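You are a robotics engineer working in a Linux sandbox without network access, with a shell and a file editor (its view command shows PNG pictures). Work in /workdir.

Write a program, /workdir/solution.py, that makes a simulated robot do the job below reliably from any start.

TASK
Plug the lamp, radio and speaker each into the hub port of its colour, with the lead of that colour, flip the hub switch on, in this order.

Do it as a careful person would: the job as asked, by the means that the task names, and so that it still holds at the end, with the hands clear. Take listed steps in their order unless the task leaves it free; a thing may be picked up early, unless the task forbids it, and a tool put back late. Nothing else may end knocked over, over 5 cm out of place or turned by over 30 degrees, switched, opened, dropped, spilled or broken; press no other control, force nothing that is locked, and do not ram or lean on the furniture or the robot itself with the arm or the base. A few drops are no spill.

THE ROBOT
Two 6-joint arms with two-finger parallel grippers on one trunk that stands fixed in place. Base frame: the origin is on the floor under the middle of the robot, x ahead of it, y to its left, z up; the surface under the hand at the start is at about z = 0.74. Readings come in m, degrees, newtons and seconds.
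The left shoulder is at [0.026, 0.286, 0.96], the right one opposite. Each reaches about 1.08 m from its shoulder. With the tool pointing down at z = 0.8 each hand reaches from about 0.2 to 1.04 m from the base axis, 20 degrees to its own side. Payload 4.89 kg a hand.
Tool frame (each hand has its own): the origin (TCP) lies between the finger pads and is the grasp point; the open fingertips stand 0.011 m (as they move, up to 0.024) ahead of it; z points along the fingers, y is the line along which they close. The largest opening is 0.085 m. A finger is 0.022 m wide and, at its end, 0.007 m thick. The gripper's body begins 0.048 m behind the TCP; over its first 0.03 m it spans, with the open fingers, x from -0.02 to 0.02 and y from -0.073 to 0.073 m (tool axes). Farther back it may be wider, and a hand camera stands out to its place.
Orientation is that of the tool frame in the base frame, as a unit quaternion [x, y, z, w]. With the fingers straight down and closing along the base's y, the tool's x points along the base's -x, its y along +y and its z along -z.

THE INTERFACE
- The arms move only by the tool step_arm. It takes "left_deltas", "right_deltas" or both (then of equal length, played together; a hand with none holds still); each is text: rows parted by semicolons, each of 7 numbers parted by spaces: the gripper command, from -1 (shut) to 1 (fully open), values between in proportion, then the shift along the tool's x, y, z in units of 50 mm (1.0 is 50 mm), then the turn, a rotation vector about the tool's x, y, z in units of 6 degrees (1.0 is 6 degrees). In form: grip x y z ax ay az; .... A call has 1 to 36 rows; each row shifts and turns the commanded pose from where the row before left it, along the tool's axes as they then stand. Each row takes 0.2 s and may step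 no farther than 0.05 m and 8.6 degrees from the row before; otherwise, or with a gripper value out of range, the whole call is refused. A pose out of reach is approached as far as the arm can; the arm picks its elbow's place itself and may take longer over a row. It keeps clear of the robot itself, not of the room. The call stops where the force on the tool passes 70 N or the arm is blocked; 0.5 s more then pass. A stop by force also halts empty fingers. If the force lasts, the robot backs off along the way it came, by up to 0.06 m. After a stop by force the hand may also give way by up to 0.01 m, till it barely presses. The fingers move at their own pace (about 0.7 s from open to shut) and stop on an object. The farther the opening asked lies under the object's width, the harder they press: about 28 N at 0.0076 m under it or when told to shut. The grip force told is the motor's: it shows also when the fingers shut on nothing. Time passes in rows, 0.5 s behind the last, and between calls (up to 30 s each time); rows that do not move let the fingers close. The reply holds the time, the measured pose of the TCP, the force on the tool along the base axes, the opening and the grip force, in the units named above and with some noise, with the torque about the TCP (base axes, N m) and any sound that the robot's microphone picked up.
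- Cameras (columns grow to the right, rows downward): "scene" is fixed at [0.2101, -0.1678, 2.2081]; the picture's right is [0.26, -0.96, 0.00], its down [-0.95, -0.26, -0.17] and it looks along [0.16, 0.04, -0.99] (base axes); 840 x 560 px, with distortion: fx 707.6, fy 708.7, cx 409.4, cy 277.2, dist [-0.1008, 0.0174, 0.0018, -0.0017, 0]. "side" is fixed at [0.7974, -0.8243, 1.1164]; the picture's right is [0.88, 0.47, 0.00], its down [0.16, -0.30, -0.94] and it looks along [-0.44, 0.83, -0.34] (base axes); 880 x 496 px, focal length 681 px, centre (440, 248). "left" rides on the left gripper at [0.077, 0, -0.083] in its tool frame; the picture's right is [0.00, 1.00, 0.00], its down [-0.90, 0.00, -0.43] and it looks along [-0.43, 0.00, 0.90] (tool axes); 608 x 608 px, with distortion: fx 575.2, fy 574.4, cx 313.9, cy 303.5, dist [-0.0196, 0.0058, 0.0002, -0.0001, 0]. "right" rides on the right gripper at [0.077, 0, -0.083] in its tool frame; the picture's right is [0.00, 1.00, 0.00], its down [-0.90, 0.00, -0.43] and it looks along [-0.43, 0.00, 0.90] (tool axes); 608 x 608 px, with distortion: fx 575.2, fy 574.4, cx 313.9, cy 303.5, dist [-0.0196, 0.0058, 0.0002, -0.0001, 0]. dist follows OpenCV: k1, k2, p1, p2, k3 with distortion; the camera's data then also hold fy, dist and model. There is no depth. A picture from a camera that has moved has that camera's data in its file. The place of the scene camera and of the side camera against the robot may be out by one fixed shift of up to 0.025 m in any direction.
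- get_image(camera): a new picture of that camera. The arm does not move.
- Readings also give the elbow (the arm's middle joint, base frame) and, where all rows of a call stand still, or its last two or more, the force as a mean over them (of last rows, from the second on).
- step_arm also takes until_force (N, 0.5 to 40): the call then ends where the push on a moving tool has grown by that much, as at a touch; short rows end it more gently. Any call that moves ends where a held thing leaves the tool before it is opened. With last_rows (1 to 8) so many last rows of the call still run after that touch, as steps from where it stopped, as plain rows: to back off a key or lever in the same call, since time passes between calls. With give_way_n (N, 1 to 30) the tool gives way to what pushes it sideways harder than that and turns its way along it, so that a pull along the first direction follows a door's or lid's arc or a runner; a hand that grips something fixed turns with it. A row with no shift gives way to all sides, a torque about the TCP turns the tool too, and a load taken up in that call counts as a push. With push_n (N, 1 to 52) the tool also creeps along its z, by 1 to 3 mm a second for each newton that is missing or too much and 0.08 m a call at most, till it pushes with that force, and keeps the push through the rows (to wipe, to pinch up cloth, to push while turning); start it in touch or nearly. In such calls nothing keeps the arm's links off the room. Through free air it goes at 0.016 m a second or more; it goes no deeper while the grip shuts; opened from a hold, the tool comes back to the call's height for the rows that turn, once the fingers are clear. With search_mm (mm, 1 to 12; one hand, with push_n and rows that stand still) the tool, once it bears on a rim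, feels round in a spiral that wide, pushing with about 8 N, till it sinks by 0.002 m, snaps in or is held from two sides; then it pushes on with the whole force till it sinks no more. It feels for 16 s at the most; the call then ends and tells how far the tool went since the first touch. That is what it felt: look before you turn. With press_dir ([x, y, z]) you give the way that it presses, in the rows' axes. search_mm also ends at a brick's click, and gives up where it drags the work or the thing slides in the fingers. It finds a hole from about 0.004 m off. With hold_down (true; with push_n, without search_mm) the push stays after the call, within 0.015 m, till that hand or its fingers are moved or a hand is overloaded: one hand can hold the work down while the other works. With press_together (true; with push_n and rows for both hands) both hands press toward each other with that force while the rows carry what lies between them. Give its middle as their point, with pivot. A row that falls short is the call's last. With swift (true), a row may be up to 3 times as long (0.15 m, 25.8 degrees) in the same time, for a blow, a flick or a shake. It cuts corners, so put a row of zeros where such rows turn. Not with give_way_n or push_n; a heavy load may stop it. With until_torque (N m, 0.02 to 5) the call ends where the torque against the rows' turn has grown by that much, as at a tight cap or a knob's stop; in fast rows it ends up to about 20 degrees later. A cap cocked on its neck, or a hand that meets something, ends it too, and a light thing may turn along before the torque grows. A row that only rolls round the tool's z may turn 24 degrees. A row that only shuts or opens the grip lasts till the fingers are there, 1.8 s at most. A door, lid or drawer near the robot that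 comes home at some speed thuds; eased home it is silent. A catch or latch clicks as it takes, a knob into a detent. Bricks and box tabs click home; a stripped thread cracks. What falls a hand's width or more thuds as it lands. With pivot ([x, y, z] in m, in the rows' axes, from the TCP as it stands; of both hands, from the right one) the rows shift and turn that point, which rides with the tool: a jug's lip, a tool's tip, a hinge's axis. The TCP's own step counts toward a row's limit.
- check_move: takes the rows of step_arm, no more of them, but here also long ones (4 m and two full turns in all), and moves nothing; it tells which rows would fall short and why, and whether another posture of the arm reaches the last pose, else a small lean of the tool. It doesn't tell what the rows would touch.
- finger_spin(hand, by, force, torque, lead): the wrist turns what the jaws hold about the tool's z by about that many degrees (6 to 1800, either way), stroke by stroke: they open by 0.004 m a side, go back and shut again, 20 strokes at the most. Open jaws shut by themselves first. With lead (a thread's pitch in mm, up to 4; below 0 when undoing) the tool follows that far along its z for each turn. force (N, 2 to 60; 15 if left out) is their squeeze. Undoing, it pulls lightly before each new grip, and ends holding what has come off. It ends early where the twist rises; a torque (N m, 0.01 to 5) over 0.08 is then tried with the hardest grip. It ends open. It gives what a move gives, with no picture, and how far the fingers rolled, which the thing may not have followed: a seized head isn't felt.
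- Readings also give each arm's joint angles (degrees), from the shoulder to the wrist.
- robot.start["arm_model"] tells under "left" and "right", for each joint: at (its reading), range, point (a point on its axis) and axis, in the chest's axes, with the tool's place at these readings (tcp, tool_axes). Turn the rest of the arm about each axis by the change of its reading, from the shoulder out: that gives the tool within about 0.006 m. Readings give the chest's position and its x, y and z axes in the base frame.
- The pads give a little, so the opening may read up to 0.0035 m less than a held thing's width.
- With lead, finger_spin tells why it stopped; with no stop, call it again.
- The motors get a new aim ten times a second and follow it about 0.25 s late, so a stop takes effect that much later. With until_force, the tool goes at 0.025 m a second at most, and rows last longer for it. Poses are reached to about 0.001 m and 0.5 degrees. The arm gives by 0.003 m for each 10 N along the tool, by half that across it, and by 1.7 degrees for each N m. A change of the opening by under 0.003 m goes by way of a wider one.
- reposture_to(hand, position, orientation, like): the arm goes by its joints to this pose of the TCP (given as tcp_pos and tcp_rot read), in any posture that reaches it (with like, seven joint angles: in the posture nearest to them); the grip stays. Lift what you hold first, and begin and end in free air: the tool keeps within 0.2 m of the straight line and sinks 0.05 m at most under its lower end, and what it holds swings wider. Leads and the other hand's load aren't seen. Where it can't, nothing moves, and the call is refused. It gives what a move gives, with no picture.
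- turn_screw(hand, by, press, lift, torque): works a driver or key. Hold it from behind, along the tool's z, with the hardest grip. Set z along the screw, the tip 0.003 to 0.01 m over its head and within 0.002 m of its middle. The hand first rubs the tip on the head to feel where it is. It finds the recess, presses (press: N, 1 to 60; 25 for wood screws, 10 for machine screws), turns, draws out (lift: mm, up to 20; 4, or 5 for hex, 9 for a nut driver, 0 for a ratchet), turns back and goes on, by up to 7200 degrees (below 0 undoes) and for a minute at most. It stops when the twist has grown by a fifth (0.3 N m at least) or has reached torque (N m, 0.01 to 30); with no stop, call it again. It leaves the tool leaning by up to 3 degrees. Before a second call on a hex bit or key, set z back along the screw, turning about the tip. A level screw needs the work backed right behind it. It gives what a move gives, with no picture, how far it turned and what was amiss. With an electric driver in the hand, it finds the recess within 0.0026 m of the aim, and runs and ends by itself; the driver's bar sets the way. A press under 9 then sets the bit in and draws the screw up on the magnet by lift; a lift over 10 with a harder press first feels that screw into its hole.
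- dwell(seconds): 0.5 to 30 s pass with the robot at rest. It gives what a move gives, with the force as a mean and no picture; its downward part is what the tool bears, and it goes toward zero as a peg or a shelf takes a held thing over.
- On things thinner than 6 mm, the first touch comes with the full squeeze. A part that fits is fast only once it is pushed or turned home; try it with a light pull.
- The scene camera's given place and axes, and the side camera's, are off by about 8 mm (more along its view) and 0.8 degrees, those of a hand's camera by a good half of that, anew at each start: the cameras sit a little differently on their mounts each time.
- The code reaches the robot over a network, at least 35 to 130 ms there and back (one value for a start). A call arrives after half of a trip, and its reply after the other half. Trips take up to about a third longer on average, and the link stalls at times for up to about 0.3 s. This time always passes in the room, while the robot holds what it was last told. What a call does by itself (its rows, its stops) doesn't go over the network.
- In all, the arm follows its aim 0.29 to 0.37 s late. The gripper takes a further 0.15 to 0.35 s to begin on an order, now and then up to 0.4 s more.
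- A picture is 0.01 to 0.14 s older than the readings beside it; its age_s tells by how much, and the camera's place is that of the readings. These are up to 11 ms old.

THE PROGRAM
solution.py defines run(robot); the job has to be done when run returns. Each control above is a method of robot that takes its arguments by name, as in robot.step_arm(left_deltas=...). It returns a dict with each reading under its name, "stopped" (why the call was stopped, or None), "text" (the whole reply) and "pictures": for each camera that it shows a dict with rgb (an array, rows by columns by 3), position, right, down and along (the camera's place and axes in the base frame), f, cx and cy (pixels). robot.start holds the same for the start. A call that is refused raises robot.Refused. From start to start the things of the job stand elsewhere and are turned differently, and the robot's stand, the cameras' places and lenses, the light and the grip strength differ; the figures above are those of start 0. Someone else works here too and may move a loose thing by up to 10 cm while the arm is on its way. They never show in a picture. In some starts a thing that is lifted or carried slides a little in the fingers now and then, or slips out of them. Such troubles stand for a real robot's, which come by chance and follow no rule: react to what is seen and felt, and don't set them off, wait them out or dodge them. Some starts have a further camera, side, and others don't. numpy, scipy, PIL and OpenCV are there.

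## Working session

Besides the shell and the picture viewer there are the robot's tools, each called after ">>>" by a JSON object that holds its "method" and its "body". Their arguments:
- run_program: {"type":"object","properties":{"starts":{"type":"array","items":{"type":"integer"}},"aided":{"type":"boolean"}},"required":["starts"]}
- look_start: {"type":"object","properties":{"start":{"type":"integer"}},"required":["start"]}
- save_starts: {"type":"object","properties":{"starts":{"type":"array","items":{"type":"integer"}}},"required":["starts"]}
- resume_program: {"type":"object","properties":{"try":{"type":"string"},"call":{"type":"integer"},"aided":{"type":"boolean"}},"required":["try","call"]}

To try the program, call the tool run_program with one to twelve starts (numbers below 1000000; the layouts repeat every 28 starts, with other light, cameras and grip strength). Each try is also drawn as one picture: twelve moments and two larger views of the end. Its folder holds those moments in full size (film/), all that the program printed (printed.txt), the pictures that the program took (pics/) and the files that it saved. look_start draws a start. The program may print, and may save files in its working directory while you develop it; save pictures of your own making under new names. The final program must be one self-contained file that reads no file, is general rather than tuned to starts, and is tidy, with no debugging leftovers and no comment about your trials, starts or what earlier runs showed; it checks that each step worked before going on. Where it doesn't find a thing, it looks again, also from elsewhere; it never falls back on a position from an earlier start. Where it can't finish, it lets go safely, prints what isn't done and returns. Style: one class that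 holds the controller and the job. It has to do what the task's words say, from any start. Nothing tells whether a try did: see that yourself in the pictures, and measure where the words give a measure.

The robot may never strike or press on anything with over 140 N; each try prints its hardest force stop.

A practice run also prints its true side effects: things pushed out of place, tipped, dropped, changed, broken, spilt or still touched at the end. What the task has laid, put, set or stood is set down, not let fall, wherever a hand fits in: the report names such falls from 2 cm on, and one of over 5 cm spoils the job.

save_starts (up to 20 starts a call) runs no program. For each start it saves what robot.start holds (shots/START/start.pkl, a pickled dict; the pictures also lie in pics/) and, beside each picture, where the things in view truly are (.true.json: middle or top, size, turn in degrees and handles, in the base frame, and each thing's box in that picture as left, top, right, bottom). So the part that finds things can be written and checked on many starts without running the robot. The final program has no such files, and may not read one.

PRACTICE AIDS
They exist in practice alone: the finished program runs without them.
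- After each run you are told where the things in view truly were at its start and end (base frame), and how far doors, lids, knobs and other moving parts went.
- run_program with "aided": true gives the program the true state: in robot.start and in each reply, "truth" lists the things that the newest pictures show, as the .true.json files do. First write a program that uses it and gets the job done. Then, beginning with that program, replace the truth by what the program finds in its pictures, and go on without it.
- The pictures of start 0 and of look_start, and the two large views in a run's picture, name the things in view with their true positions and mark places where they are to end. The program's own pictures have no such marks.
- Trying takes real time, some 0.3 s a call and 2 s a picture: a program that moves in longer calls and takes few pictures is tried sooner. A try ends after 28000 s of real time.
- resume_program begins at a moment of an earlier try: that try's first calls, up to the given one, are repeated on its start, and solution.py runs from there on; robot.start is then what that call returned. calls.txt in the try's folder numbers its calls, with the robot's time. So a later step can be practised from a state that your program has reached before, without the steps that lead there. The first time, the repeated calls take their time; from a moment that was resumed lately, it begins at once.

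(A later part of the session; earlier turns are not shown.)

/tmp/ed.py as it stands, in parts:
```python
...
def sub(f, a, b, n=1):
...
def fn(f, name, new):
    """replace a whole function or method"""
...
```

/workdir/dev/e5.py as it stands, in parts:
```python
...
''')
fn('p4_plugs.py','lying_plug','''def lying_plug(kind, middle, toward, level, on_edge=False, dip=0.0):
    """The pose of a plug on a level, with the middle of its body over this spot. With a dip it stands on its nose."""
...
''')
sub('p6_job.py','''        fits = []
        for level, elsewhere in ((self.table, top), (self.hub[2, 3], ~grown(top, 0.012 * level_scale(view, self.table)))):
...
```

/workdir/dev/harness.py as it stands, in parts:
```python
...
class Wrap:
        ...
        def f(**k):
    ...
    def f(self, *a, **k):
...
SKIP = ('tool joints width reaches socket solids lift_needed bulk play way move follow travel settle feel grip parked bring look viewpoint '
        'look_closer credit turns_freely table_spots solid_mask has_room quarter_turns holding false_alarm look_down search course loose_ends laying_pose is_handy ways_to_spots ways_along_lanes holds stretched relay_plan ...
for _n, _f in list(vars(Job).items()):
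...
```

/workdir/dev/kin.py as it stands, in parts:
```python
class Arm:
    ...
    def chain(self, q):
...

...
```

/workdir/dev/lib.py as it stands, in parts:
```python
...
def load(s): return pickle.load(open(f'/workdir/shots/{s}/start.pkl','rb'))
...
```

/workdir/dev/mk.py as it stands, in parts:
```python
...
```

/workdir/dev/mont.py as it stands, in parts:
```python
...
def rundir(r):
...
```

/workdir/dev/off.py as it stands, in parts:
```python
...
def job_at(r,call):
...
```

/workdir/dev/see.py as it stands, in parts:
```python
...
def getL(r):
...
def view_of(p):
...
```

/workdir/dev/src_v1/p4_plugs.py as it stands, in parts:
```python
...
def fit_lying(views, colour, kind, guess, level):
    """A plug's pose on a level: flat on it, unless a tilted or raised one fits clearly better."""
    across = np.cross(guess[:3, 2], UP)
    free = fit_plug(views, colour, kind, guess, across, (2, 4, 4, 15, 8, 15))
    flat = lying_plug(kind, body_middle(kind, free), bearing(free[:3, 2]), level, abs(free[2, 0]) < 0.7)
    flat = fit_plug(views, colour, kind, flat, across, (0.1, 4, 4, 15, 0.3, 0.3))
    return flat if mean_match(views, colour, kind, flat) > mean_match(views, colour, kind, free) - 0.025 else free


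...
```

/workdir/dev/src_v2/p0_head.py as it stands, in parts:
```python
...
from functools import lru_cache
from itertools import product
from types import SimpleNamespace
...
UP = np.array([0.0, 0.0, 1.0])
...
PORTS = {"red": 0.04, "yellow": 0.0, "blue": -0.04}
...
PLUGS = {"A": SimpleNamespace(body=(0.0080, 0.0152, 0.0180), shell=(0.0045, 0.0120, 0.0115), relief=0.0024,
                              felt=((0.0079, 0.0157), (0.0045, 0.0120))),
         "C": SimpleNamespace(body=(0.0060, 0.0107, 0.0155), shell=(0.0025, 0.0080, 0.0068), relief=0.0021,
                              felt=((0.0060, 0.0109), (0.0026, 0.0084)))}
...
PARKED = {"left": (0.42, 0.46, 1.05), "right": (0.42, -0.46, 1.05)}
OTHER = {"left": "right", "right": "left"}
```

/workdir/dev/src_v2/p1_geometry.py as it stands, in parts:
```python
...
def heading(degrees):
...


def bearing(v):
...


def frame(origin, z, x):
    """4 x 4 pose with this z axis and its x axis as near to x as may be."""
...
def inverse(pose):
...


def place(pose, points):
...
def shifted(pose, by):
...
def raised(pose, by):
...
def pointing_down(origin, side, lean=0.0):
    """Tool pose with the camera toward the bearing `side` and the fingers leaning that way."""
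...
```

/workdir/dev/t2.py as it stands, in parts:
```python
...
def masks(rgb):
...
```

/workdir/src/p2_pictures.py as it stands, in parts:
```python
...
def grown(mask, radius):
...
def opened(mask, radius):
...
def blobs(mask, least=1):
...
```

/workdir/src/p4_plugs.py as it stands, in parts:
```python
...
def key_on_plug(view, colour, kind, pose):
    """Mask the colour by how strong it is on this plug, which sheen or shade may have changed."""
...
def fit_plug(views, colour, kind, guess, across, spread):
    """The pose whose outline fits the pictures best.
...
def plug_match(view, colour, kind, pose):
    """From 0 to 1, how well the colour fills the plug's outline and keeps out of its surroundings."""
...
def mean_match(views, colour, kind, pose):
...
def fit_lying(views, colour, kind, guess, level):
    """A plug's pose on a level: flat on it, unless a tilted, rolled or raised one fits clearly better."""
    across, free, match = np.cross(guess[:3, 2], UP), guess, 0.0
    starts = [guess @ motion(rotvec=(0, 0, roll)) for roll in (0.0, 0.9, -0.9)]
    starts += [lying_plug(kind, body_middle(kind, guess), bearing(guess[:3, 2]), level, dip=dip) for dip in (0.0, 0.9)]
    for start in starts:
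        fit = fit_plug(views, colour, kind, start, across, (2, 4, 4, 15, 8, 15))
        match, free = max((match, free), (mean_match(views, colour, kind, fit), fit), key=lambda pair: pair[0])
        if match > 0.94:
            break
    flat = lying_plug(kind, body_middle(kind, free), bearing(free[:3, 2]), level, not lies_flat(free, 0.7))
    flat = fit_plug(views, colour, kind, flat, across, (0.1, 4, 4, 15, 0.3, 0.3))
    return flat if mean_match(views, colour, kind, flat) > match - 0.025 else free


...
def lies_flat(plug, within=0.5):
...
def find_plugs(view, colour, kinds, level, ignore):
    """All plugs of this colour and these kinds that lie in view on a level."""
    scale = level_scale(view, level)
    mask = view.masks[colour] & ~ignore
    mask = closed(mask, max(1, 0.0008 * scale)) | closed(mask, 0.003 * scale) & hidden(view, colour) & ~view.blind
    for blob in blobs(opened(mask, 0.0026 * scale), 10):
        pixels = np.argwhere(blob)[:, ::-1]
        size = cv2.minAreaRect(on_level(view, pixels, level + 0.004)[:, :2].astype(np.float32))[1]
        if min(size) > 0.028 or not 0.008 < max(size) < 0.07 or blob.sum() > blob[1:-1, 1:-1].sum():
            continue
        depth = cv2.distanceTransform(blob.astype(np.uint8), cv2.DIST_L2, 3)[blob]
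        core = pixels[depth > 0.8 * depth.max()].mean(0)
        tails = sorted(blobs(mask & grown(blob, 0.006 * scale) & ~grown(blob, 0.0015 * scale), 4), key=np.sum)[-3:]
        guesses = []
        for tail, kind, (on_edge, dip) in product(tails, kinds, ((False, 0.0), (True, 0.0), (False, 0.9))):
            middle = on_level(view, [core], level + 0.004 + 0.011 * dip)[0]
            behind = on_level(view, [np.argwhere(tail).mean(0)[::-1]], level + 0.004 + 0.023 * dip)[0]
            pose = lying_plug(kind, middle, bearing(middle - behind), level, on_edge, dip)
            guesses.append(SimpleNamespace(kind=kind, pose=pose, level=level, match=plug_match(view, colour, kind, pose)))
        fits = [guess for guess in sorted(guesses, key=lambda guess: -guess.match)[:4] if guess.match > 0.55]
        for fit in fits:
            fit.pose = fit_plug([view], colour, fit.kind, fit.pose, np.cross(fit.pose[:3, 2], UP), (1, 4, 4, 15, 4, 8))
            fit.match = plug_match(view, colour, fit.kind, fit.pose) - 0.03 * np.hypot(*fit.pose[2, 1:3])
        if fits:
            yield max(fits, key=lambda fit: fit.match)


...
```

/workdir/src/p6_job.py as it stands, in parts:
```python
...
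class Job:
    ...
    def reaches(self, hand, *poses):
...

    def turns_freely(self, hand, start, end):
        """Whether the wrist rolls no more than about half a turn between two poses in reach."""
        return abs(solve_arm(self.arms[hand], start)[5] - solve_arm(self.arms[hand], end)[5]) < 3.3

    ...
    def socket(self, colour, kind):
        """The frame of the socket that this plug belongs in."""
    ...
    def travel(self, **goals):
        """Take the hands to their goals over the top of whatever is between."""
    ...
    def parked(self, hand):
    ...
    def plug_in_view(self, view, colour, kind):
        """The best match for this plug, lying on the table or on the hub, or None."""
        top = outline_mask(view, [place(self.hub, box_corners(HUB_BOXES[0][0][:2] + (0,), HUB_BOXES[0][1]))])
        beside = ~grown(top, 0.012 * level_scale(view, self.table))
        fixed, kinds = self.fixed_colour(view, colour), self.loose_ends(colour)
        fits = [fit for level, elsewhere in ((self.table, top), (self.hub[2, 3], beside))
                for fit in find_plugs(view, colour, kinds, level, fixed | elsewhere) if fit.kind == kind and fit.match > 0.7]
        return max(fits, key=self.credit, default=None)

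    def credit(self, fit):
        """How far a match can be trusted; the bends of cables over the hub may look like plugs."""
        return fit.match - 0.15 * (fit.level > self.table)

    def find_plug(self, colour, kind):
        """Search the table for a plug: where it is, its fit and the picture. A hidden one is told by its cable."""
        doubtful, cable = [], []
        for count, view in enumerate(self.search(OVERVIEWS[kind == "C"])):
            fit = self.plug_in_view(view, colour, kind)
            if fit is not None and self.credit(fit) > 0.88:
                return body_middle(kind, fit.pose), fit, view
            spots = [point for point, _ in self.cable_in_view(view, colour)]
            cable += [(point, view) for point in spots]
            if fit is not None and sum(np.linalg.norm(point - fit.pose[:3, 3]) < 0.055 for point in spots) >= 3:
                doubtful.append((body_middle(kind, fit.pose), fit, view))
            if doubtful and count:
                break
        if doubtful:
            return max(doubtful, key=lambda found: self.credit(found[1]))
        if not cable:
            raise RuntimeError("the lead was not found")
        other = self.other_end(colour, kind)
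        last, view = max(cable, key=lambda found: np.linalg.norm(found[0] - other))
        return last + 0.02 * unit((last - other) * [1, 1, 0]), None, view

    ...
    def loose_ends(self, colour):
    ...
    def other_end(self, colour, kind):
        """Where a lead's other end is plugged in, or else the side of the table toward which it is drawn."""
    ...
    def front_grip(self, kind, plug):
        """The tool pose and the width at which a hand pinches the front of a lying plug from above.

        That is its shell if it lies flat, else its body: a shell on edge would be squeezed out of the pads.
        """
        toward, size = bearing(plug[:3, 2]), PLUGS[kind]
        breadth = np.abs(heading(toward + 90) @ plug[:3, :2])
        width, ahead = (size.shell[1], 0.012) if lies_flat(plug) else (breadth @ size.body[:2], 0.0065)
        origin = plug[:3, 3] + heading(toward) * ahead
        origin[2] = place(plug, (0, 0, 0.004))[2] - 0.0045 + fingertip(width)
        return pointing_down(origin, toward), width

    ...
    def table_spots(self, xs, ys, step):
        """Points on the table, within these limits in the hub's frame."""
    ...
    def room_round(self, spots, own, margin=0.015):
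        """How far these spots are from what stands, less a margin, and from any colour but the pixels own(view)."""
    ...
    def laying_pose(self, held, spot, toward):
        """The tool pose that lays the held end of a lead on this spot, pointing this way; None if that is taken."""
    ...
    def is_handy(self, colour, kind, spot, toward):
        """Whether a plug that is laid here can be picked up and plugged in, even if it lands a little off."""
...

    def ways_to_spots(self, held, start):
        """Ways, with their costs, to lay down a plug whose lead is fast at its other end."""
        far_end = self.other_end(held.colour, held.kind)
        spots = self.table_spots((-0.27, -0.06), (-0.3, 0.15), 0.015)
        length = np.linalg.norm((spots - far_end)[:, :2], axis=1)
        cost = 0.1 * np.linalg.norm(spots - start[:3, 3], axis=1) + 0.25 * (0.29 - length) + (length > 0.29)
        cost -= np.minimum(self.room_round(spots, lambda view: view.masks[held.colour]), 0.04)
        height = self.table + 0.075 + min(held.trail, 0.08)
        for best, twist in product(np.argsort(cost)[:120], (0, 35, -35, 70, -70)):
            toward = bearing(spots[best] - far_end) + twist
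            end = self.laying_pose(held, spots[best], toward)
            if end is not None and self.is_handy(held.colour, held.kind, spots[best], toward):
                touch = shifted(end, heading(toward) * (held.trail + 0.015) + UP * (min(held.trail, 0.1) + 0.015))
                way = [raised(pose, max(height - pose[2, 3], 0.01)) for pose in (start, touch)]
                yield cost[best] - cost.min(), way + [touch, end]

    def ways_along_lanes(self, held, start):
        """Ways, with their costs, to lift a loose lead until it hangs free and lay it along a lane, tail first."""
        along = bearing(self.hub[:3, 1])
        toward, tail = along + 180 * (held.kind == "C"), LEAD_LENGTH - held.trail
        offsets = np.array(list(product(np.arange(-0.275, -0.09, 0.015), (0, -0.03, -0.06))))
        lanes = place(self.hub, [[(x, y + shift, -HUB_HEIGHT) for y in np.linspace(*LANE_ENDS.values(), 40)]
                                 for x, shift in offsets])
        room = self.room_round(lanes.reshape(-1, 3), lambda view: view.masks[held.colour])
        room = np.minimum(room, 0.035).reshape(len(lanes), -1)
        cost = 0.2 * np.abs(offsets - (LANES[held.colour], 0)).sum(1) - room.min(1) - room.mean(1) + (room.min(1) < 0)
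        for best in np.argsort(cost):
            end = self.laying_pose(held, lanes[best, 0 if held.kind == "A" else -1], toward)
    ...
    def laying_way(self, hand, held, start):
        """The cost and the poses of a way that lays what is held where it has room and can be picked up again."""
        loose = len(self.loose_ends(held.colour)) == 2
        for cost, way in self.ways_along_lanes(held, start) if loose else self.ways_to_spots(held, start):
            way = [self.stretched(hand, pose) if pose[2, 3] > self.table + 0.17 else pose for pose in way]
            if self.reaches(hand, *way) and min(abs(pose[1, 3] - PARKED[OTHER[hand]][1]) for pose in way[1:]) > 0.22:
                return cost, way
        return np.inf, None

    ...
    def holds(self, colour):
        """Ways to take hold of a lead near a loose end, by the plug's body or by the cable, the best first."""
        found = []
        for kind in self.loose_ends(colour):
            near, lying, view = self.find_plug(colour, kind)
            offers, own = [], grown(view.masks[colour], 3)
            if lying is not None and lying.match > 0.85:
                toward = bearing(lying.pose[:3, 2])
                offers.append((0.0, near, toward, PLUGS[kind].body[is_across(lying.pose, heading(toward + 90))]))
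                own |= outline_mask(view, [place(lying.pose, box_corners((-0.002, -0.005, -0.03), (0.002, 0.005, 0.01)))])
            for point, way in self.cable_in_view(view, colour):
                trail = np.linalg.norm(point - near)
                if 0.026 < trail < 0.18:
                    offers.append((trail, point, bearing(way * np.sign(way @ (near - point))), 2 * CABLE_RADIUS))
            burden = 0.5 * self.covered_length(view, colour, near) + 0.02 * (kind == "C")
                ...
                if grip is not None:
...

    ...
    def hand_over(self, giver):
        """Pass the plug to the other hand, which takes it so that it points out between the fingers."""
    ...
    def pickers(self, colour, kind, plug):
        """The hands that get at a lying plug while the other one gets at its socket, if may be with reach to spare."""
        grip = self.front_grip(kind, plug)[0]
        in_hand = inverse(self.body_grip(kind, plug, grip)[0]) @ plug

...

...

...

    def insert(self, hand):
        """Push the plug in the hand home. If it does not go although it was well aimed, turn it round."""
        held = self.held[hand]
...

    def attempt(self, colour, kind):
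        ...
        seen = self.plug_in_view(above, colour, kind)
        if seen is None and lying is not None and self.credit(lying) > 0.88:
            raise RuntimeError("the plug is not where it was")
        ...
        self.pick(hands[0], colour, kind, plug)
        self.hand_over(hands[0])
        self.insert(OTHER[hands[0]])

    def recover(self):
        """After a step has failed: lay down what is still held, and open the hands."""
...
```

View /workdir/v/a.png

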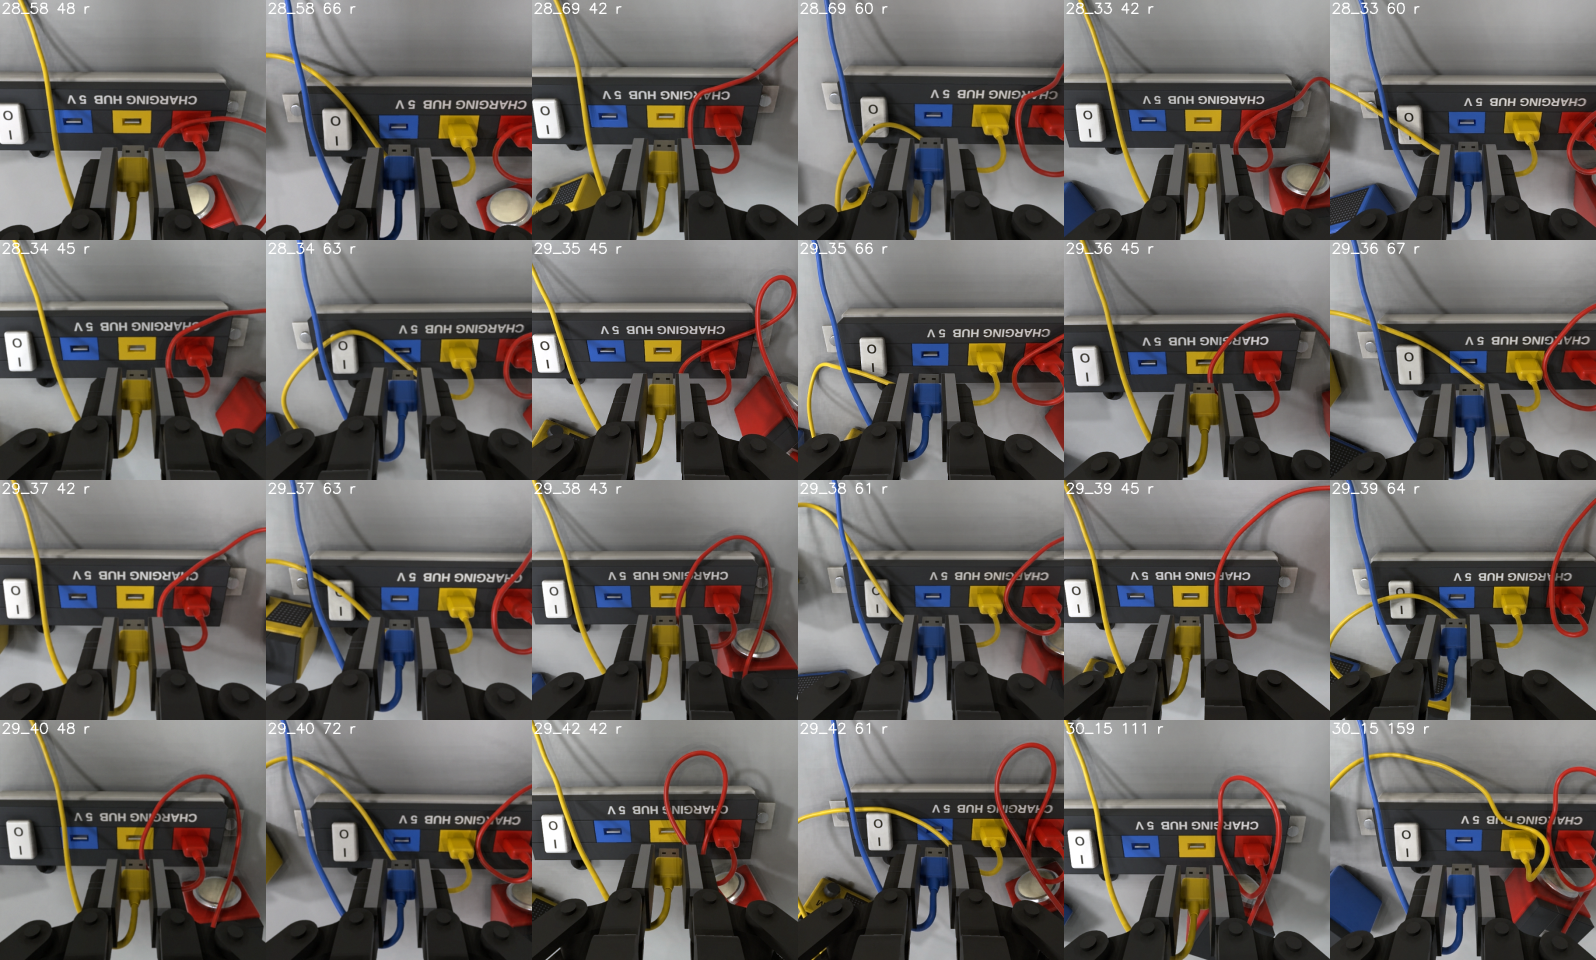

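```bash
cd /workdir && cat > dev/e6.py <<'E'
from ed import *
sub('p4_plugs.py','''    for blob in blobs(opened(mask, 0.0026 * scale), 10):
''','''    fringe = grown(np.pad(view.blind[1:-1, 1:-1], 1, constant_values=True), 1)
    for blob in blobs(opened(mask, 0.0026 * scale), 10):
''')
sub('p4_plugs.py','''or blob.sum() > blob[1:-1, 1:-1].sum():''','''or np.any(blob & fringe):''')
sub('p4_plugs.py','''for dip in (0.0, 0.9)]
    for start in starts:
        fit = fit_plug(views, colour, kind, start, across, (2, 4, 4, 15, 8, 15))
        match, free = max((match, free), (mean_match(views, colour, kind, fit), fit), key=lambda pair: pair[0])
        if match > 0.94:
            break
''','''for dip in (0, 0.5, 1)]
    fits = [fit_plug(views, colour, kind, start, across, (2, 4, 4, 15, 8, 15)) for start in starts]
    match, free = max(((mean_match(views, colour, kind, fit), fit) for fit in fits), key=lambda pair: pair[0])
''')
sub('p4_plugs.py','across, free, match = np.cross(guess[:3, 2], UP), guess, 0.0','across = np.cross(guess[:3, 2], UP)')
sub('p6_job.py','''        width, ahead = (size.shell[1], 0.012) if lies_flat(plug) else (breadth @ size.body[:2], 0.0065)
''','''        past_body = 0.011 + 0.18 * size.shell[2] + max(-plug[2, 2], 0) * size.body[0] / 2
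        width, ahead = (size.shell[1], past_body) if lies_flat(plug) else (breadth @ size.body[:2], 0.0065)
''')
sub('p6_job.py','''        grip = self.front_grip(kind, plug)[0]
        in_hand =''','''        plug = frame(plug[:3, 3], plug[:3, 2] * [1, 1, 0], plug[:3, 0])
        grip = self.front_grip(kind, plug)[0]
        in_hand =''')
sub('p6_job.py','''        fits = [fit for level, elsewhere in ((self.table, top), (self.hub[2, 3], beside))
                for fit in find_plugs(view, colour, kinds, level, fixed | elsewhere) if fit.kind == kind and fit.match > 0.7]
        return max(fits, key=self.credit, default=None)

    def credit(self, fit):
        """How far a match can be trusted; the bends of cables over the hub may look like plugs."""
        return fit.match - 0.15 * (fit.level > self.table)
''','''        fits = [fit for level, elsewhere in ((self.table, top), (self.hub[2, 3], beside))
                for fit in find_plugs(view, colour, kinds, level, fixed | elsewhere) if fit.kind == kind]
        for fit in fits:
            fit.credit = fit.match - 0.15 * (fit.level > self.table or self.is_arched(colour, fit.pose[:3, 3]))
        return max((fit for fit in fits if fit.credit > 0.7), key=lambda fit: fit.credit, default=None)

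    def is_arched(self, colour, point):
        """Whether a cable may stand in the air here, out of a plug that is home; its bends there look like plugs."""
        return any(np.linalg.norm((self.socket(*key)[:3, 3] - point)[:2]) < 0.08 for key in self.seated if key[0] == colour)
''')
sub('p6_job.py','self.credit(found[1])','found[1].credit')
sub('p6_job.py','self.credit(fit) > 0.88','fit.credit > 0.88')
sub('p6_job.py','self.credit(lying) > 0.88','lying.credit > 0.88')
sub('p6_job.py','if 0.026 < trail < 0.18:','if 0.026 < trail < 0.18 and not self.is_arched(colour, point):')
fn('p6_job.py','ways_to_spots','''
    def ways_to_spots(self, held, start):
        """Ways, with their costs, to lay a plug down on a free spot at which its lead comes about straight.

        From among the devices it goes in a high arc, which lifts the cable clear of them.
        """
        far_end = self.other_end(held.colour, held.kind)
        spots = self.table_spots((-0.27, -0.06), (-0.3, 0.15), 0.015)
        length = np.linalg.norm((spots - far_end)[:, :2], axis=1)
        cost = 0.1 * np.linalg.norm(spots - start[:3, 3], axis=1) + 0.25 * (0.29 - length) + (length > 0.29)
        cost -= np.minimum(self.room_round(spots, lambda view: view.masks[held.colour]), 0.04)
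        offers = [(cost[best] - cost.min() + abs(twist) / 2500, best, twist)
                  for best, twist in product(np.argsort(cost)[:120], (0, 35, -35, 70, -70))]
        radius = 0.26 - held.trail if place(inverse(self.hub), start[:3, 3])[0] > -0.05 else 0.0
        rise = np.sqrt(max(radius ** 2 - np.sum((start[:2, 3] - far_end[:2]) ** 2), 0))
        height = self.table + 0.075 + min(held.trail, 0.08)
        for cost, best, twist in sorted(offers):
            toward = bearing(spots[best] - far_end) + twist
            end = self.laying_pose(held, spots[best], toward)
            if end is not None and self.is_handy(held.colour, held.kind, spots[best], toward):
                touch = shifted(end, heading(toward) * (held.trail + 0.015) + UP * (min(held.trail, 0.1) + 0.015))
                way = [raised(pose, max(height - pose[2, 3], 0.01)) for pose in (start, touch)]
                if far_end[2] + rise > way[0][2, 3]:
                    crest = far_end + radius * (0.5 * heading(toward - twist) + 0.87 * UP)
                    way[:1] = raised(start, far_end[2] + rise - start[2, 3]), shifted(end, crest - end[:3, 3])
                yield cost, way + [touch, end]
''')
sub('p6_job.py','''        loose = len(self.loose_ends(held.colour)) == 2
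        for cost, way in self.ways_along_lanes(held, start) if loose else self.ways_to_spots(held, start):
''','''        ways = self.ways_to_spots(held, start)
        if len(self.loose_ends(held.colour)) == 2:
            ways = chain(self.ways_along_lanes(held, start), ((cost + 1, way) for cost, way in ways))
        for cost, way in ways:
''')
sub('p0_head.py','from itertools import product','from itertools import chain, product')
sub('p6_job.py','''    def insert(self, hand):
''','''    def swing_out(self, hand):
        """Draw the slack of the lead in the hand to the front left, away from the ports that are still needed."""
        port = self.socket(self.held[hand].colour, "A")[:3, 3]
        poses = [pointing_down(port + 0.22 * heading(side) + 0.085 * UP, side) for side in (135, 150, 165, 180)]
        for pose in [pose for pose in poses if self.reaches(hand, pose) and pose[1, 3] < self.room_for(hand)][:1]:
            self.travel(**{hand: pose})

    def insert(self, hand):
''') if 0 else None
sub('p6_job.py','''    def insert(self, hand):
''','''    def swing_out(self, hand):
        """Draw the slack of the lead in the hand to the front left, away from the ports that are still needed."""
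        port = self.socket(self.held[hand].colour, "A")[:3, 3]
        for side in (135, 150, 165, 180):
            pose = pointing_down(port + 0.22 * heading(side) + 0.085 * UP, side)
            if self.reaches(hand, pose) and self.is_apart(hand, pose):
                return self.travel(**{hand: pose})

    def insert(self, hand):
''')
sub('p6_job.py','''if self.reaches(hand, *way) and min(abs(pose[1, 3] - PARKED[OTHER[hand]][1]) for pose in way[1:]) > 0.22:''','''if self.reaches(hand, *way) and self.is_apart(hand, *way[1:]):''')
sub('p6_job.py','''    def turns_freely(self, hand, start, end):
''','''    def is_apart(self, hand, *poses):
        """Whether these poses keep clear of the other hand while that is parked."""
        return all(abs(pose[1, 3] - PARKED[OTHER[hand]][1]) > 0.22 for pose in poses)

    def turns_freely(self, hand, start, end):
''')
sub('p6_job.py','''        self.hand_over(hands[0])
''','''        self.hand_over(hands[0])
        if kind == "C" and any((other, "A") not in self.seated for other in PORTS):
            self.swing_out(OTHER[hands[0]])
''')
E
cd dev && python3 e6.py && sed -i "s/'look_closer credit /'look_closer is_arched is_apart swing_out /" harness.py && cat > t31.py <<'E'
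from off import *
from multiprocessing import Pool
def one(r):
    L=getL(r); S=pickle.load(open(rundir(r)+'/snaps.pkl','rb')); out=[]
    for i in range(len(L)-1):
        if not L[i]['fits'] or L[i]['tag']!='attempt' or L[i+1]['tag'] not in('pick','attempt') or not L[i+1]['fits']: continue
        c,k=L[i+1]['fits'][-1][:2]
        job=job_at(r,max(s[0] for s in S if s[0]<=L[i]['call']))
        t=L[i+1]['truth'].get(f'{c} lead usb-{k.lower()} plug')
        if t is None: continue
        v,near=view_of(L[i]),view_of(L[i+1]); f=job.plug_in_view(v,c,k)
        if f is None: out.append((r,i,c,k,'none')); continue
        key_on_plug(near,c,k,f.pose); p=fit_lying([v,near],c,k,f.pose,f.level)
        dip=-np.degrees(np.arcsin(p[2,2])); e=(place(p,(0,0,PLUGS[k].shell[2]-t['size'][2]/2))-t['centre'])*1e3
        out.append((r,i,c,k,round(dip),90-t['tilt'],round(np.degrees(np.arcsin(p[2,1]))),np.round([e@heading(bearing(p[:3,2])),e@heading(bearing(p[:3,2])+90),e[2]],1).tolist(),round(plug_match(near,c,k,p),2),round(f.match,2)))
    return out
if __name__=='__main__':
    R=sum(Pool(4).map(one,['30_36','30_81','30_15','30_16','29_36','29_37','29_40','29_42','28_69']),[])
    print(len(R))
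    for x in R:
        if len(x)<6 or abs(x[4]-x[5])>9 or max(map(abs,x[7][:2]))>1.3 or x[8]<0.88 or x[9]<0.9: print(*x)
E
nproc; time python3 t31.py
```

```text
2
100
30_36 117 blue A 0 9 90 [1.1, -0.6, -1.5] 0.85 0.96
real	2m54.537s
user	5m38.666s
sys	0m3.355s
```

```bash
cd /workdir && python3 dev/mk.py
```

```text
(no output)
```

>>> {"method": "run_program", "body": {"starts": [28,17,18,20,21,22,23,24], "aided": true}}

```text
start 28: the program ran to its end; ended at 629 s after 314 calls; force stops 0; side effects: none; picture: runs/031_start28/film.png
truly, at the start (base frame, m): short red lead middle [0.514, -0.132, 0.742]; red lead usb-a plug middle [0.509, 0.063, 0.744], turned -179.0 degrees; red lead usb-c plug middle [0.518, -0.324, 0.743], turned 1.0 degrees; short yellow lead middle [0.61, -0.124, 0.742]; yellow lead usb-a plug middle [0.58, 0.069, 0.744], turned -171.0 degrees; yellow lead usb-c plug middle [0.64, -0.314, 0.743], turned 9.0 degrees; short blue lead middle [0.448, 0.008, 0.742]; blue lead usb-a plug middle [0.48, 0.201, 0.744], turned 171.0 degrees; blue lead usb-c plug middle [0.417, -0.181, 0.743], turned -9.0 degrees; hub switch middle [0.645, -0.06, 0.772], turned to -12.0 degrees (shut -12.0, open 12.0); green cell middle [0.513, -0.41, 0.761], turned -90.0 degrees; red lamp middle [0.635, 0.179, 0.77], turned -100.0 degrees; green cell middle [0.558, -0.41, 0.761], turned 90.0 degrees; green cell middle [0.603, -0.41, 0.761], turned 90.0 degrees; cell rest middle [0.58, -0.41, 0.75], turned -90.0 degrees; green cell middle [0.648, -0.41, 0.761], turned -90.0 degrees
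truly, at the end (base frame, m): short red lead middle [0.619, 0.117, 0.792]; red lead usb-a plug middle [0.645, 0.06, 0.777], turned -91.0 degrees; red lead usb-c plug middle [0.638, 0.178, 0.808], turned -100.0 degrees; short yellow lead middle [0.678, -0.004, 0.792]; yellow lead usb-a plug middle [0.645, 0.02, 0.777], turned -91.0 degrees; yellow lead usb-c plug middle [0.753, -0.05, 0.8], turned 122.0 degrees; short blue lead middle [0.68, -0.124, 0.787]; blue lead usb-a plug middle [0.645, -0.02, 0.777], turned -90.0 degrees; blue lead usb-c plug middle [0.729, -0.183, 0.806], turned -82.0 degrees; hub switch middle [0.645, -0.06, 0.772], turned to 12.0 degrees (shut -12.0, open 12.0); green cell middle [0.513, -0.41, 0.761], turned -90.0 degrees; green cell middle [0.558, -0.41, 0.761], turned 90.0 degrees; green cell middle [0.603, -0.41, 0.761], turned 90.0 degrees; cell rest middle [0.58, -0.41, 0.75], turned -90.0 degrees; battery case middle [0.545, -0.62, 0.751], turned -90.0 degrees; green cell middle [0.648, -0.41, 0.761], turned -90.0 degrees
truly, parts that move: hub switch turns from -12 (shut) to 12 (open) degrees: -12 at the start, -12 to 12 on the way, 12 at the end

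start 17: the program ran to its end; ended at 573 s after 323 calls; force stops 0; side effects: none; picture: runs/031_start17/film.png
truly, at the start (base frame, m): short red lead middle [0.563, -0.06, 0.742]; red lead usb-a plug middle [0.542, 0.131, 0.744], turned 174.0 degrees; red lead usb-c plug middle [0.576, -0.249, 0.743], turned 3.0 degrees; short yellow lead middle [0.534, 0.028, 0.743]; yellow lead usb-a plug middle [0.519, 0.223, 0.744], turned -175.0 degrees; yellow lead usb-c plug middle [0.554, -0.163, 0.743], turned -1.0 degrees; short blue lead middle [0.554, -0.013, 0.743]; blue lead usb-a plug middle [0.591, 0.179, 0.744], turned 167.0 degrees; blue lead usb-c plug middle [0.506, -0.199, 0.743], turned -13.0 degrees; hub switch middle [0.645, -0.01, 0.772], turned to -12.0 degrees (shut -12.0, open 12.0); green cell middle [0.648, -0.36, 0.761], turned -90.0 degrees; green cell middle [0.603, -0.36, 0.761], turned 90.0 degrees; green cell middle [0.558, -0.36, 0.761], turned 90.0 degrees; cell rest middle [0.58, -0.36, 0.75], turned -90.0 degrees; blue speaker middle [0.692, -0.194, 0.769], turned -110.0 degrees; green cell middle [0.513, -0.36, 0.761], turned -90.0 degrees
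truly, at the end (base frame, m): short red lead middle [0.657, 0.166, 0.789]; red lead usb-a plug middle [0.645, 0.11, 0.777], turned -91.0 degrees; red lead usb-c plug middle [0.7, 0.186, 0.808], turned -70.0 degrees; short yellow lead middle [0.642, -0.042, 0.79]; yellow lead usb-a plug middle [0.645, 0.07, 0.777], turned -92.0 degrees; yellow lead usb-c plug middle [0.666, -0.112, 0.8], turned 94.0 degrees; short blue lead middle [0.659, -0.09, 0.803]; blue lead usb-a plug middle [0.645, 0.03, 0.777], turned -91.0 degrees; blue lead usb-c plug middle [0.692, -0.194, 0.806], turned -110.0 degrees; hub switch middle [0.645, -0.01, 0.772], turned to 12.0 degrees (shut -12.0, open 12.0); green cell middle [0.513, -0.36, 0.761], turned -90.0 degrees; green cell middle [0.558, -0.36, 0.761], turned 90.0 degrees; battery case middle [0.545, -0.57, 0.751], turned -90.0 degrees; green cell middle [0.603, -0.36, 0.761], turned 90.0 degrees; cell rest middle [0.58, -0.36, 0.75], turned -90.0 degrees; green cell middle [0.648, -0.36, 0.761], turned -90.0 degrees
truly, parts that move: hub switch turns from -12 (shut) to 12 (open) degrees: -12 at the start, -12 to 12 on the way, 12 at the end

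start 18: the program ran to its end; ended at 794 s after 407 calls; force stops 0; side effects: none; picture: runs/031_start18/film.png
truly, at the start (base frame, m): short red lead middle [0.549, 0.03, 0.743]; red lead usb-a plug middle [0.531, 0.218, 0.744], turned 179.0 degrees; red lead usb-c plug middle [0.609, -0.148, 0.743], turned 13.0 degrees; short yellow lead middle [0.569, 0.039, 0.742]; yellow lead usb-a plug middle [0.6, 0.231, 0.744], turned 171.0 degrees; yellow lead usb-c plug middle [0.538, -0.148, 0.743], turned -4.0 degrees; short blue lead middle [0.476, -0.028, 0.742]; blue lead usb-a plug middle [0.477, 0.167, 0.744], turned 180.0 degrees; blue lead usb-c plug middle [0.475, -0.22, 0.743], turned 0.0 degrees; hub switch middle [0.645, -0.01, 0.772], turned to -12.0 degrees (shut -12.0, open 12.0); green cell middle [0.648, -0.36, 0.761], turned -90.0 degrees; red lamp middle [0.671, 0.21, 0.77], turned -78.0 degrees; green cell middle [0.603, -0.36, 0.761], turned 90.0 degrees; green cell middle [0.558, -0.36, 0.761], turned 90.0 degrees; cell rest middle [0.58, -0.36, 0.75], turned -90.0 degrees; green cell middle [0.513, -0.36, 0.761], turned -90.0 degrees
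truly, at the end (base frame, m): short red lead middle [0.632, 0.156, 0.785]; red lead usb-a plug middle [0.645, 0.11, 0.777], turned -91.0 degrees; red lead usb-c plug middle [0.675, 0.211, 0.807], turned 102.0 degrees; short yellow lead middle [0.677, -0.004, 0.795]; yellow lead usb-a plug middle [0.645, 0.07, 0.777], turned -91.0 degrees; yellow lead usb-c plug middle [0.745, -0.028, 0.8], turned -86.0 degrees; short blue lead middle [0.661, -0.05, 0.786]; blue lead usb-a plug middle [0.645, 0.03, 0.777], turned -90.0 degrees; blue lead usb-c plug middle [0.716, -0.108, 0.805], turned -77.0 degrees; hub switch middle [0.645, -0.01, 0.772], turned to 12.0 degrees (shut -12.0, open 12.0); green cell middle [0.513, -0.36, 0.761], turned -90.0 degrees; green cell middle [0.558, -0.36, 0.761], turned 90.0 degrees; battery case middle [0.545, -0.57, 0.751], turned -90.0 degrees; green cell middle [0.603, -0.36, 0.761], turned 90.0 degrees; cell rest middle [0.58, -0.36, 0.75], turned -90.0 degrees; green cell middle [0.648, -0.36, 0.761], turned -90.0 degrees
truly, parts that move: hub switch turns from -12 (shut) to 12 (open) degrees: -12 at the start, -12 to 12 on the way, 12 at the end
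yellow USB-C plug: there is no room for the fingers
yellow USB-C plug: there is no room for the fingers
yellow USB-C plug: there is no room for the fingers

start 20: the program ran to its end; ended at 599 s after 313 calls; force stops 0; side effects: none; picture: runs/031_start20/film.png
truly, at the start (base frame, m): short red lead middle [0.593, -0.074, 0.742]; red lead usb-a plug middle [0.568, 0.119, 0.744], turned 179.0 degrees; red lead usb-c plug middle [0.633, -0.261, 0.743], turned 13.0 degrees; short yellow lead middle [0.524, 0.055, 0.742]; yellow lead usb-a plug middle [0.558, 0.248, 0.744], turned 171.0 degrees; yellow lead usb-c plug middle [0.494, -0.134, 0.743], turned -9.0 degrees; short blue lead middle [0.441, -0.011, 0.742]; blue lead usb-a plug middle [0.399, 0.18, 0.744], turned -168.0 degrees; blue lead usb-c plug middle [0.483, -0.198, 0.743], turned 12.0 degrees; hub switch middle [0.645, -0.01, 0.772], turned to -12.0 degrees (shut -12.0, open 12.0); green cell middle [0.648, -0.36, 0.761], turned -90.0 degrees; green cell middle [0.603, -0.36, 0.761], turned 90.0 degrees; green cell middle [0.558, -0.36, 0.761], turned 90.0 degrees; cell rest middle [0.58, -0.36, 0.75], turned -90.0 degrees; green cell middle [0.513, -0.36, 0.761], turned -90.0 degrees; red lamp middle [0.752, 0.128, 0.77], turned -110.0 degrees
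truly, at the end (base frame, m): short red lead middle [0.692, 0.124, 0.799]; red lead usb-a plug middle [0.645, 0.11, 0.777], turned -90.0 degrees; red lead usb-c plug middle [0.755, 0.126, 0.808], turned -109.0 degrees; short yellow lead middle [0.636, -0.04, 0.787]; yellow lead usb-a plug middle [0.645, 0.07, 0.777], turned -90.0 degrees; yellow lead usb-c plug middle [0.673, -0.116, 0.799], turned -79.0 degrees; short blue lead middle [0.687, -0.07, 0.798]; blue lead usb-a plug middle [0.645, 0.03, 0.777], turned -90.0 degrees; blue lead usb-c plug middle [0.76, -0.132, 0.806], turned -57.0 degrees; hub switch middle [0.645, -0.01, 0.772], turned to 12.0 degrees (shut -12.0, open 12.0); green cell middle [0.513, -0.36, 0.761], turned -90.0 degrees; green cell middle [0.558, -0.36, 0.761], turned 90.0 degrees; battery case middle [0.545, -0.57, 0.751], turned -90.0 degrees; green cell middle [0.603, -0.36, 0.761], turned 90.0 degrees; cell rest middle [0.58, -0.36, 0.75], turned -90.0 degrees; green cell middle [0.648, -0.36, 0.761], turned -90.0 degrees
truly, parts that move: hub switch turns from -12 (shut) to 12 (open) degrees: -12 at the start, -12 to 12 on the way, 12 at the end

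start 21: the program ran to its end; ended at 654 s after 324 calls; force stops 0; side effects: none; picture: runs/031_start21/film.png
truly, at the start (base frame, m): short red lead middle [0.605, -0.18, 0.742]; red lead usb-a plug middle [0.601, 0.016, 0.744], turned -179.0 degrees; red lead usb-c plug middle [0.609, -0.372, 0.743], turned 1.0 degrees; short yellow lead middle [0.575, -0.122, 0.742]; yellow lead usb-a plug middle [0.572, 0.074, 0.744], turned -179.0 degrees; yellow lead usb-c plug middle [0.578, -0.313, 0.743], turned 1.0 degrees; short blue lead middle [0.467, -0.2, 0.742]; blue lead usb-a plug middle [0.478, -0.005, 0.744], turned 177.0 degrees; blue lead usb-c plug middle [0.456, -0.392, 0.743], turned -3.0 degrees; hub switch middle [0.645, -0.11, 0.772], turned to -12.0 degrees (shut -12.0, open 12.0); green cell middle [0.513, -0.46, 0.761], turned -90.0 degrees; green cell middle [0.558, -0.46, 0.761], turned 90.0 degrees; green cell middle [0.603, -0.46, 0.761], turned 90.0 degrees; cell rest middle [0.58, -0.46, 0.75], turned -90.0 degrees; green cell middle [0.648, -0.46, 0.761], turned -90.0 degrees; red lamp middle [0.733, 0.0, 0.77], turned -123.0 degrees
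truly, at the end (base frame, m): short red lead middle [0.68, 0.013, 0.799]; red lead usb-a plug middle [0.645, 0.01, 0.777], turned -90.0 degrees; red lead usb-c plug middle [0.736, -0.001, 0.808], turned -122.0 degrees; short yellow lead middle [0.627, -0.142, 0.789]; yellow lead usb-a plug middle [0.645, -0.03, 0.777], turned -91.0 degrees; yellow lead usb-c plug middle [0.636, -0.217, 0.8], turned 87.0 degrees; short blue lead middle [0.668, -0.15, 0.79]; blue lead usb-a plug middle [0.645, -0.07, 0.777], turned -91.0 degrees; blue lead usb-c plug middle [0.72, -0.2, 0.805], turned 83.0 degrees; hub switch middle [0.645, -0.11, 0.772], turned to 12.0 degrees (shut -12.0, open 12.0); green cell middle [0.513, -0.46, 0.761], turned -90.0 degrees; green cell middle [0.558, -0.46, 0.761], turned 90.0 degrees; green cell middle [0.603, -0.46, 0.761], turned 90.0 degrees; cell rest middle [0.58, -0.46, 0.75], turned -90.0 degrees; green cell middle [0.648, -0.46, 0.761], turned -90.0 degrees; battery case middle [0.545, -0.67, 0.751], turned -90.0 degrees
truly, parts that move: hub switch turns from -12 (shut) to 12 (open) degrees: -12 at the start, -12 to 12 on the way, 12 at the end

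start 22: the program ran to its end; ended at 561 s after 313 calls; force stops 0; side effects: none; picture: runs/031_start22/film.png
truly, at the start (base frame, m): short red lead middle [0.498, 0.109, 0.742]; red lead usb-a plug middle [0.498, 0.305, 0.744], turned 180.0 degrees; red lead usb-c plug middle [0.497, -0.083, 0.743], turned 0.0 degrees; short yellow lead middle [0.576, 0.021, 0.742]; yellow lead usb-a plug middle [0.576, 0.217, 0.744], turned 180.0 degrees; yellow lead usb-c plug middle [0.576, -0.17, 0.743], turned 0.0 degrees; short blue lead middle [0.466, -0.026, 0.742]; blue lead usb-a plug middle [0.444, 0.168, 0.744], turned -174.0 degrees; blue lead usb-c plug middle [0.487, -0.217, 0.743], turned 6.0 degrees; hub switch middle [0.645, 0.04, 0.772], turned to -12.0 degrees (shut -12.0, open 12.0); blue speaker middle [0.718, -0.145, 0.769], turned -70.0 degrees; red lamp middle [0.679, 0.271, 0.77], turned -100.0 degrees; yellow radio middle [0.623, -0.06, 0.766], turned -50.0 degrees; green cell middle [0.648, -0.31, 0.761], turned -90.0 degrees; green cell middle [0.603, -0.31, 0.761], turned 90.0 degrees; green cell middle [0.558, -0.31, 0.761], turned 90.0 degrees
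truly, at the end (base frame, m): short red lead middle [0.642, 0.217, 0.792]; red lead usb-a plug middle [0.645, 0.16, 0.777], turned -91.0 degrees; red lead usb-c plug middle [0.682, 0.271, 0.808], turned -99.0 degrees; short yellow lead middle [0.618, 0.018, 0.785]; yellow lead usb-a plug middle [0.645, 0.12, 0.777], turned -91.0 degrees; yellow lead usb-c plug middle [0.626, -0.058, 0.8], turned -49.0 degrees; short blue lead middle [0.659, -0.041, 0.807]; blue lead usb-a plug middle [0.645, 0.08, 0.777], turned -90.0 degrees; blue lead usb-c plug middle [0.718, -0.145, 0.806], turned -70.0 degrees; hub switch middle [0.645, 0.04, 0.772], turned to 12.0 degrees (shut -12.0, open 12.0); battery case middle [0.545, -0.52, 0.751], turned -90.0 degrees; green cell middle [0.513, -0.31, 0.761], turned -90.0 degrees; green cell middle [0.558, -0.31, 0.761], turned 90.0 degrees; green cell middle [0.603, -0.31, 0.761], turned 90.0 degrees; cell rest middle [0.58, -0.31, 0.75], turned -90.0 degrees; orange case lid middle [0.67, -0.52, 0.748], turned -90.0 degrees
truly, parts that move: hub switch turns from -12 (shut) to 12 (open) degrees: -12 at the start, -12 to 12 on the way, 12 at the end

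start 23: the program ran to its end; ended at 687 s after 364 calls; force stops 0; side effects: none; picture: runs/031_start23/film.png
truly, at the start (base frame, m): short red lead middle [0.65, -0.009, 0.742]; red lead usb-a plug middle [0.702, 0.18, 0.744], turned 164.0 degrees; red lead usb-c plug middle [0.6, -0.194, 0.743], turned -15.0 degrees; short yellow lead middle [0.706, 0.084, 0.742]; yellow lead usb-a plug middle [0.675, 0.276, 0.744], turned -170.0 degrees; yellow lead usb-c plug middle [0.741, -0.104, 0.743], turned 13.0 degrees; short blue lead middle [0.564, 0.104, 0.742]; blue lead usb-a plug middle [0.602, 0.296, 0.744], turned 169.0 degrees; blue lead usb-c plug middle [0.526, -0.084, 0.743], turned -11.0 degrees; hub switch middle [0.745, 0.04, 0.772], turned to -12.0 degrees (shut -12.0, open 12.0); green cell middle [0.613, -0.31, 0.761], turned -90.0 degrees; green cell middle [0.658, -0.31, 0.761], turned 90.0 degrees; green cell middle [0.703, -0.31, 0.761], turned 90.0 degrees; cell rest middle [0.68, -0.31, 0.75], turned -90.0 degrees; green cell middle [0.748, -0.31, 0.761], turned -90.0 degrees; yellow radio middle [0.792, -0.033, 0.766], turned -105.0 degrees
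truly, at the end (base frame, m): short red lead middle [0.757, 0.182, 0.782]; red lead usb-a plug middle [0.745, 0.16, 0.777], turned -90.0 degrees; red lead usb-c plug middle [0.823, 0.22, 0.808], turned 125.0 degrees; short yellow lead middle [0.748, 0.029, 0.782]; yellow lead usb-a plug middle [0.745, 0.12, 0.777], turned -91.0 degrees; yellow lead usb-c plug middle [0.794, -0.034, 0.8], turned -104.0 degrees; short blue lead middle [0.799, -0.02, 0.799]; blue lead usb-a plug middle [0.745, 0.08, 0.777], turned -91.0 degrees; blue lead usb-c plug middle [0.883, -0.084, 0.805], turned -111.0 degrees; hub switch middle [0.745, 0.04, 0.772], turned to 12.0 degrees (shut -12.0, open 12.0); green cell middle [0.613, -0.31, 0.761], turned -90.0 degrees; battery case middle [0.645, -0.52, 0.751], turned -90.0 degrees; green cell middle [0.658, -0.31, 0.761], turned 90.0 degrees; cell rest middle [0.68, -0.31, 0.75], turned -90.0 degrees; green cell middle [0.703, -0.31, 0.761], turned 90.0 degrees
truly, parts that move: hub switch turns from -12 (shut) to 12 (open) degrees: -12 at the start, -12 to 12 on the way, 12 at the end
red USB-C plug: the fingers did not shut on it
yellow USB-C plug: the fingers did not shut on it

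start 24: the program ran to its end; ended at 675 s after 333 calls; force stops 0; side effects: none; picture: runs/031_start24/film.png
truly, at the start (base frame, m): short red lead middle [0.58, -0.139, 0.742]; red lead usb-a plug middle [0.587, 0.056, 0.744], turned 172.0 degrees; red lead usb-c plug middle [0.572, -0.33, 0.743], turned -2.0 degrees; short yellow lead middle [0.592, 0.013, 0.743]; yellow lead usb-a plug middle [0.638, 0.201, 0.744], turned 169.0 degrees; yellow lead usb-c plug middle [0.524, -0.163, 0.743], turned -18.0 degrees; short blue lead middle [0.493, 0.002, 0.742]; blue lead usb-a plug middle [0.537, 0.192, 0.744], turned 167.0 degrees; blue lead usb-c plug middle [0.449, -0.185, 0.743], turned -13.0 degrees; hub switch middle [0.645, -0.06, 0.772], turned to -12.0 degrees (shut -12.0, open 12.0); green cell middle [0.513, -0.41, 0.761], turned -90.0 degrees; green cell middle [0.558, -0.41, 0.761], turned 90.0 degrees; green cell middle [0.603, -0.41, 0.761], turned 90.0 degrees; cell rest middle [0.58, -0.41, 0.75], turned -90.0 degrees; green cell middle [0.648, -0.41, 0.761], turned -90.0 degrees; yellow radio middle [0.626, -0.156, 0.766], turned -96.0 degrees
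truly, at the end (base frame, m): short red lead middle [0.649, 0.072, 0.786]; red lead usb-a plug middle [0.645, 0.06, 0.777], turned -90.0 degrees; red lead usb-c plug middle [0.71, 0.057, 0.808], turned 97.0 degrees; short yellow lead middle [0.613, -0.07, 0.783]; yellow lead usb-a plug middle [0.645, 0.02, 0.777], turned -90.0 degrees; yellow lead usb-c plug middle [0.629, -0.157, 0.799], turned -94.0 degrees; short blue lead middle [0.694, -0.139, 0.789]; blue lead usb-a plug middle [0.645, -0.02, 0.777], turned -90.0 degrees; blue lead usb-c plug middle [0.742, -0.224, 0.805], turned -90.0 degrees; hub switch middle [0.645, -0.06, 0.772], turned to 12.0 degrees (shut -12.0, open 12.0); green cell middle [0.513, -0.41, 0.761], turned -90.0 degrees; green cell middle [0.558, -0.41, 0.761], turned 90.0 degrees; green cell middle [0.603, -0.41, 0.761], turned 90.0 degrees; cell rest middle [0.58, -0.41, 0.75], turned -90.0 degrees; battery case middle [0.545, -0.62, 0.751], turned -90.0 degrees; green cell middle [0.648, -0.41, 0.761], turned -90.0 degrees
truly, parts that move: hub switch turns from -12 (shut) to 12 (open) degrees: -12 at the start, -12 to 12 on the way, 12 at the end
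```

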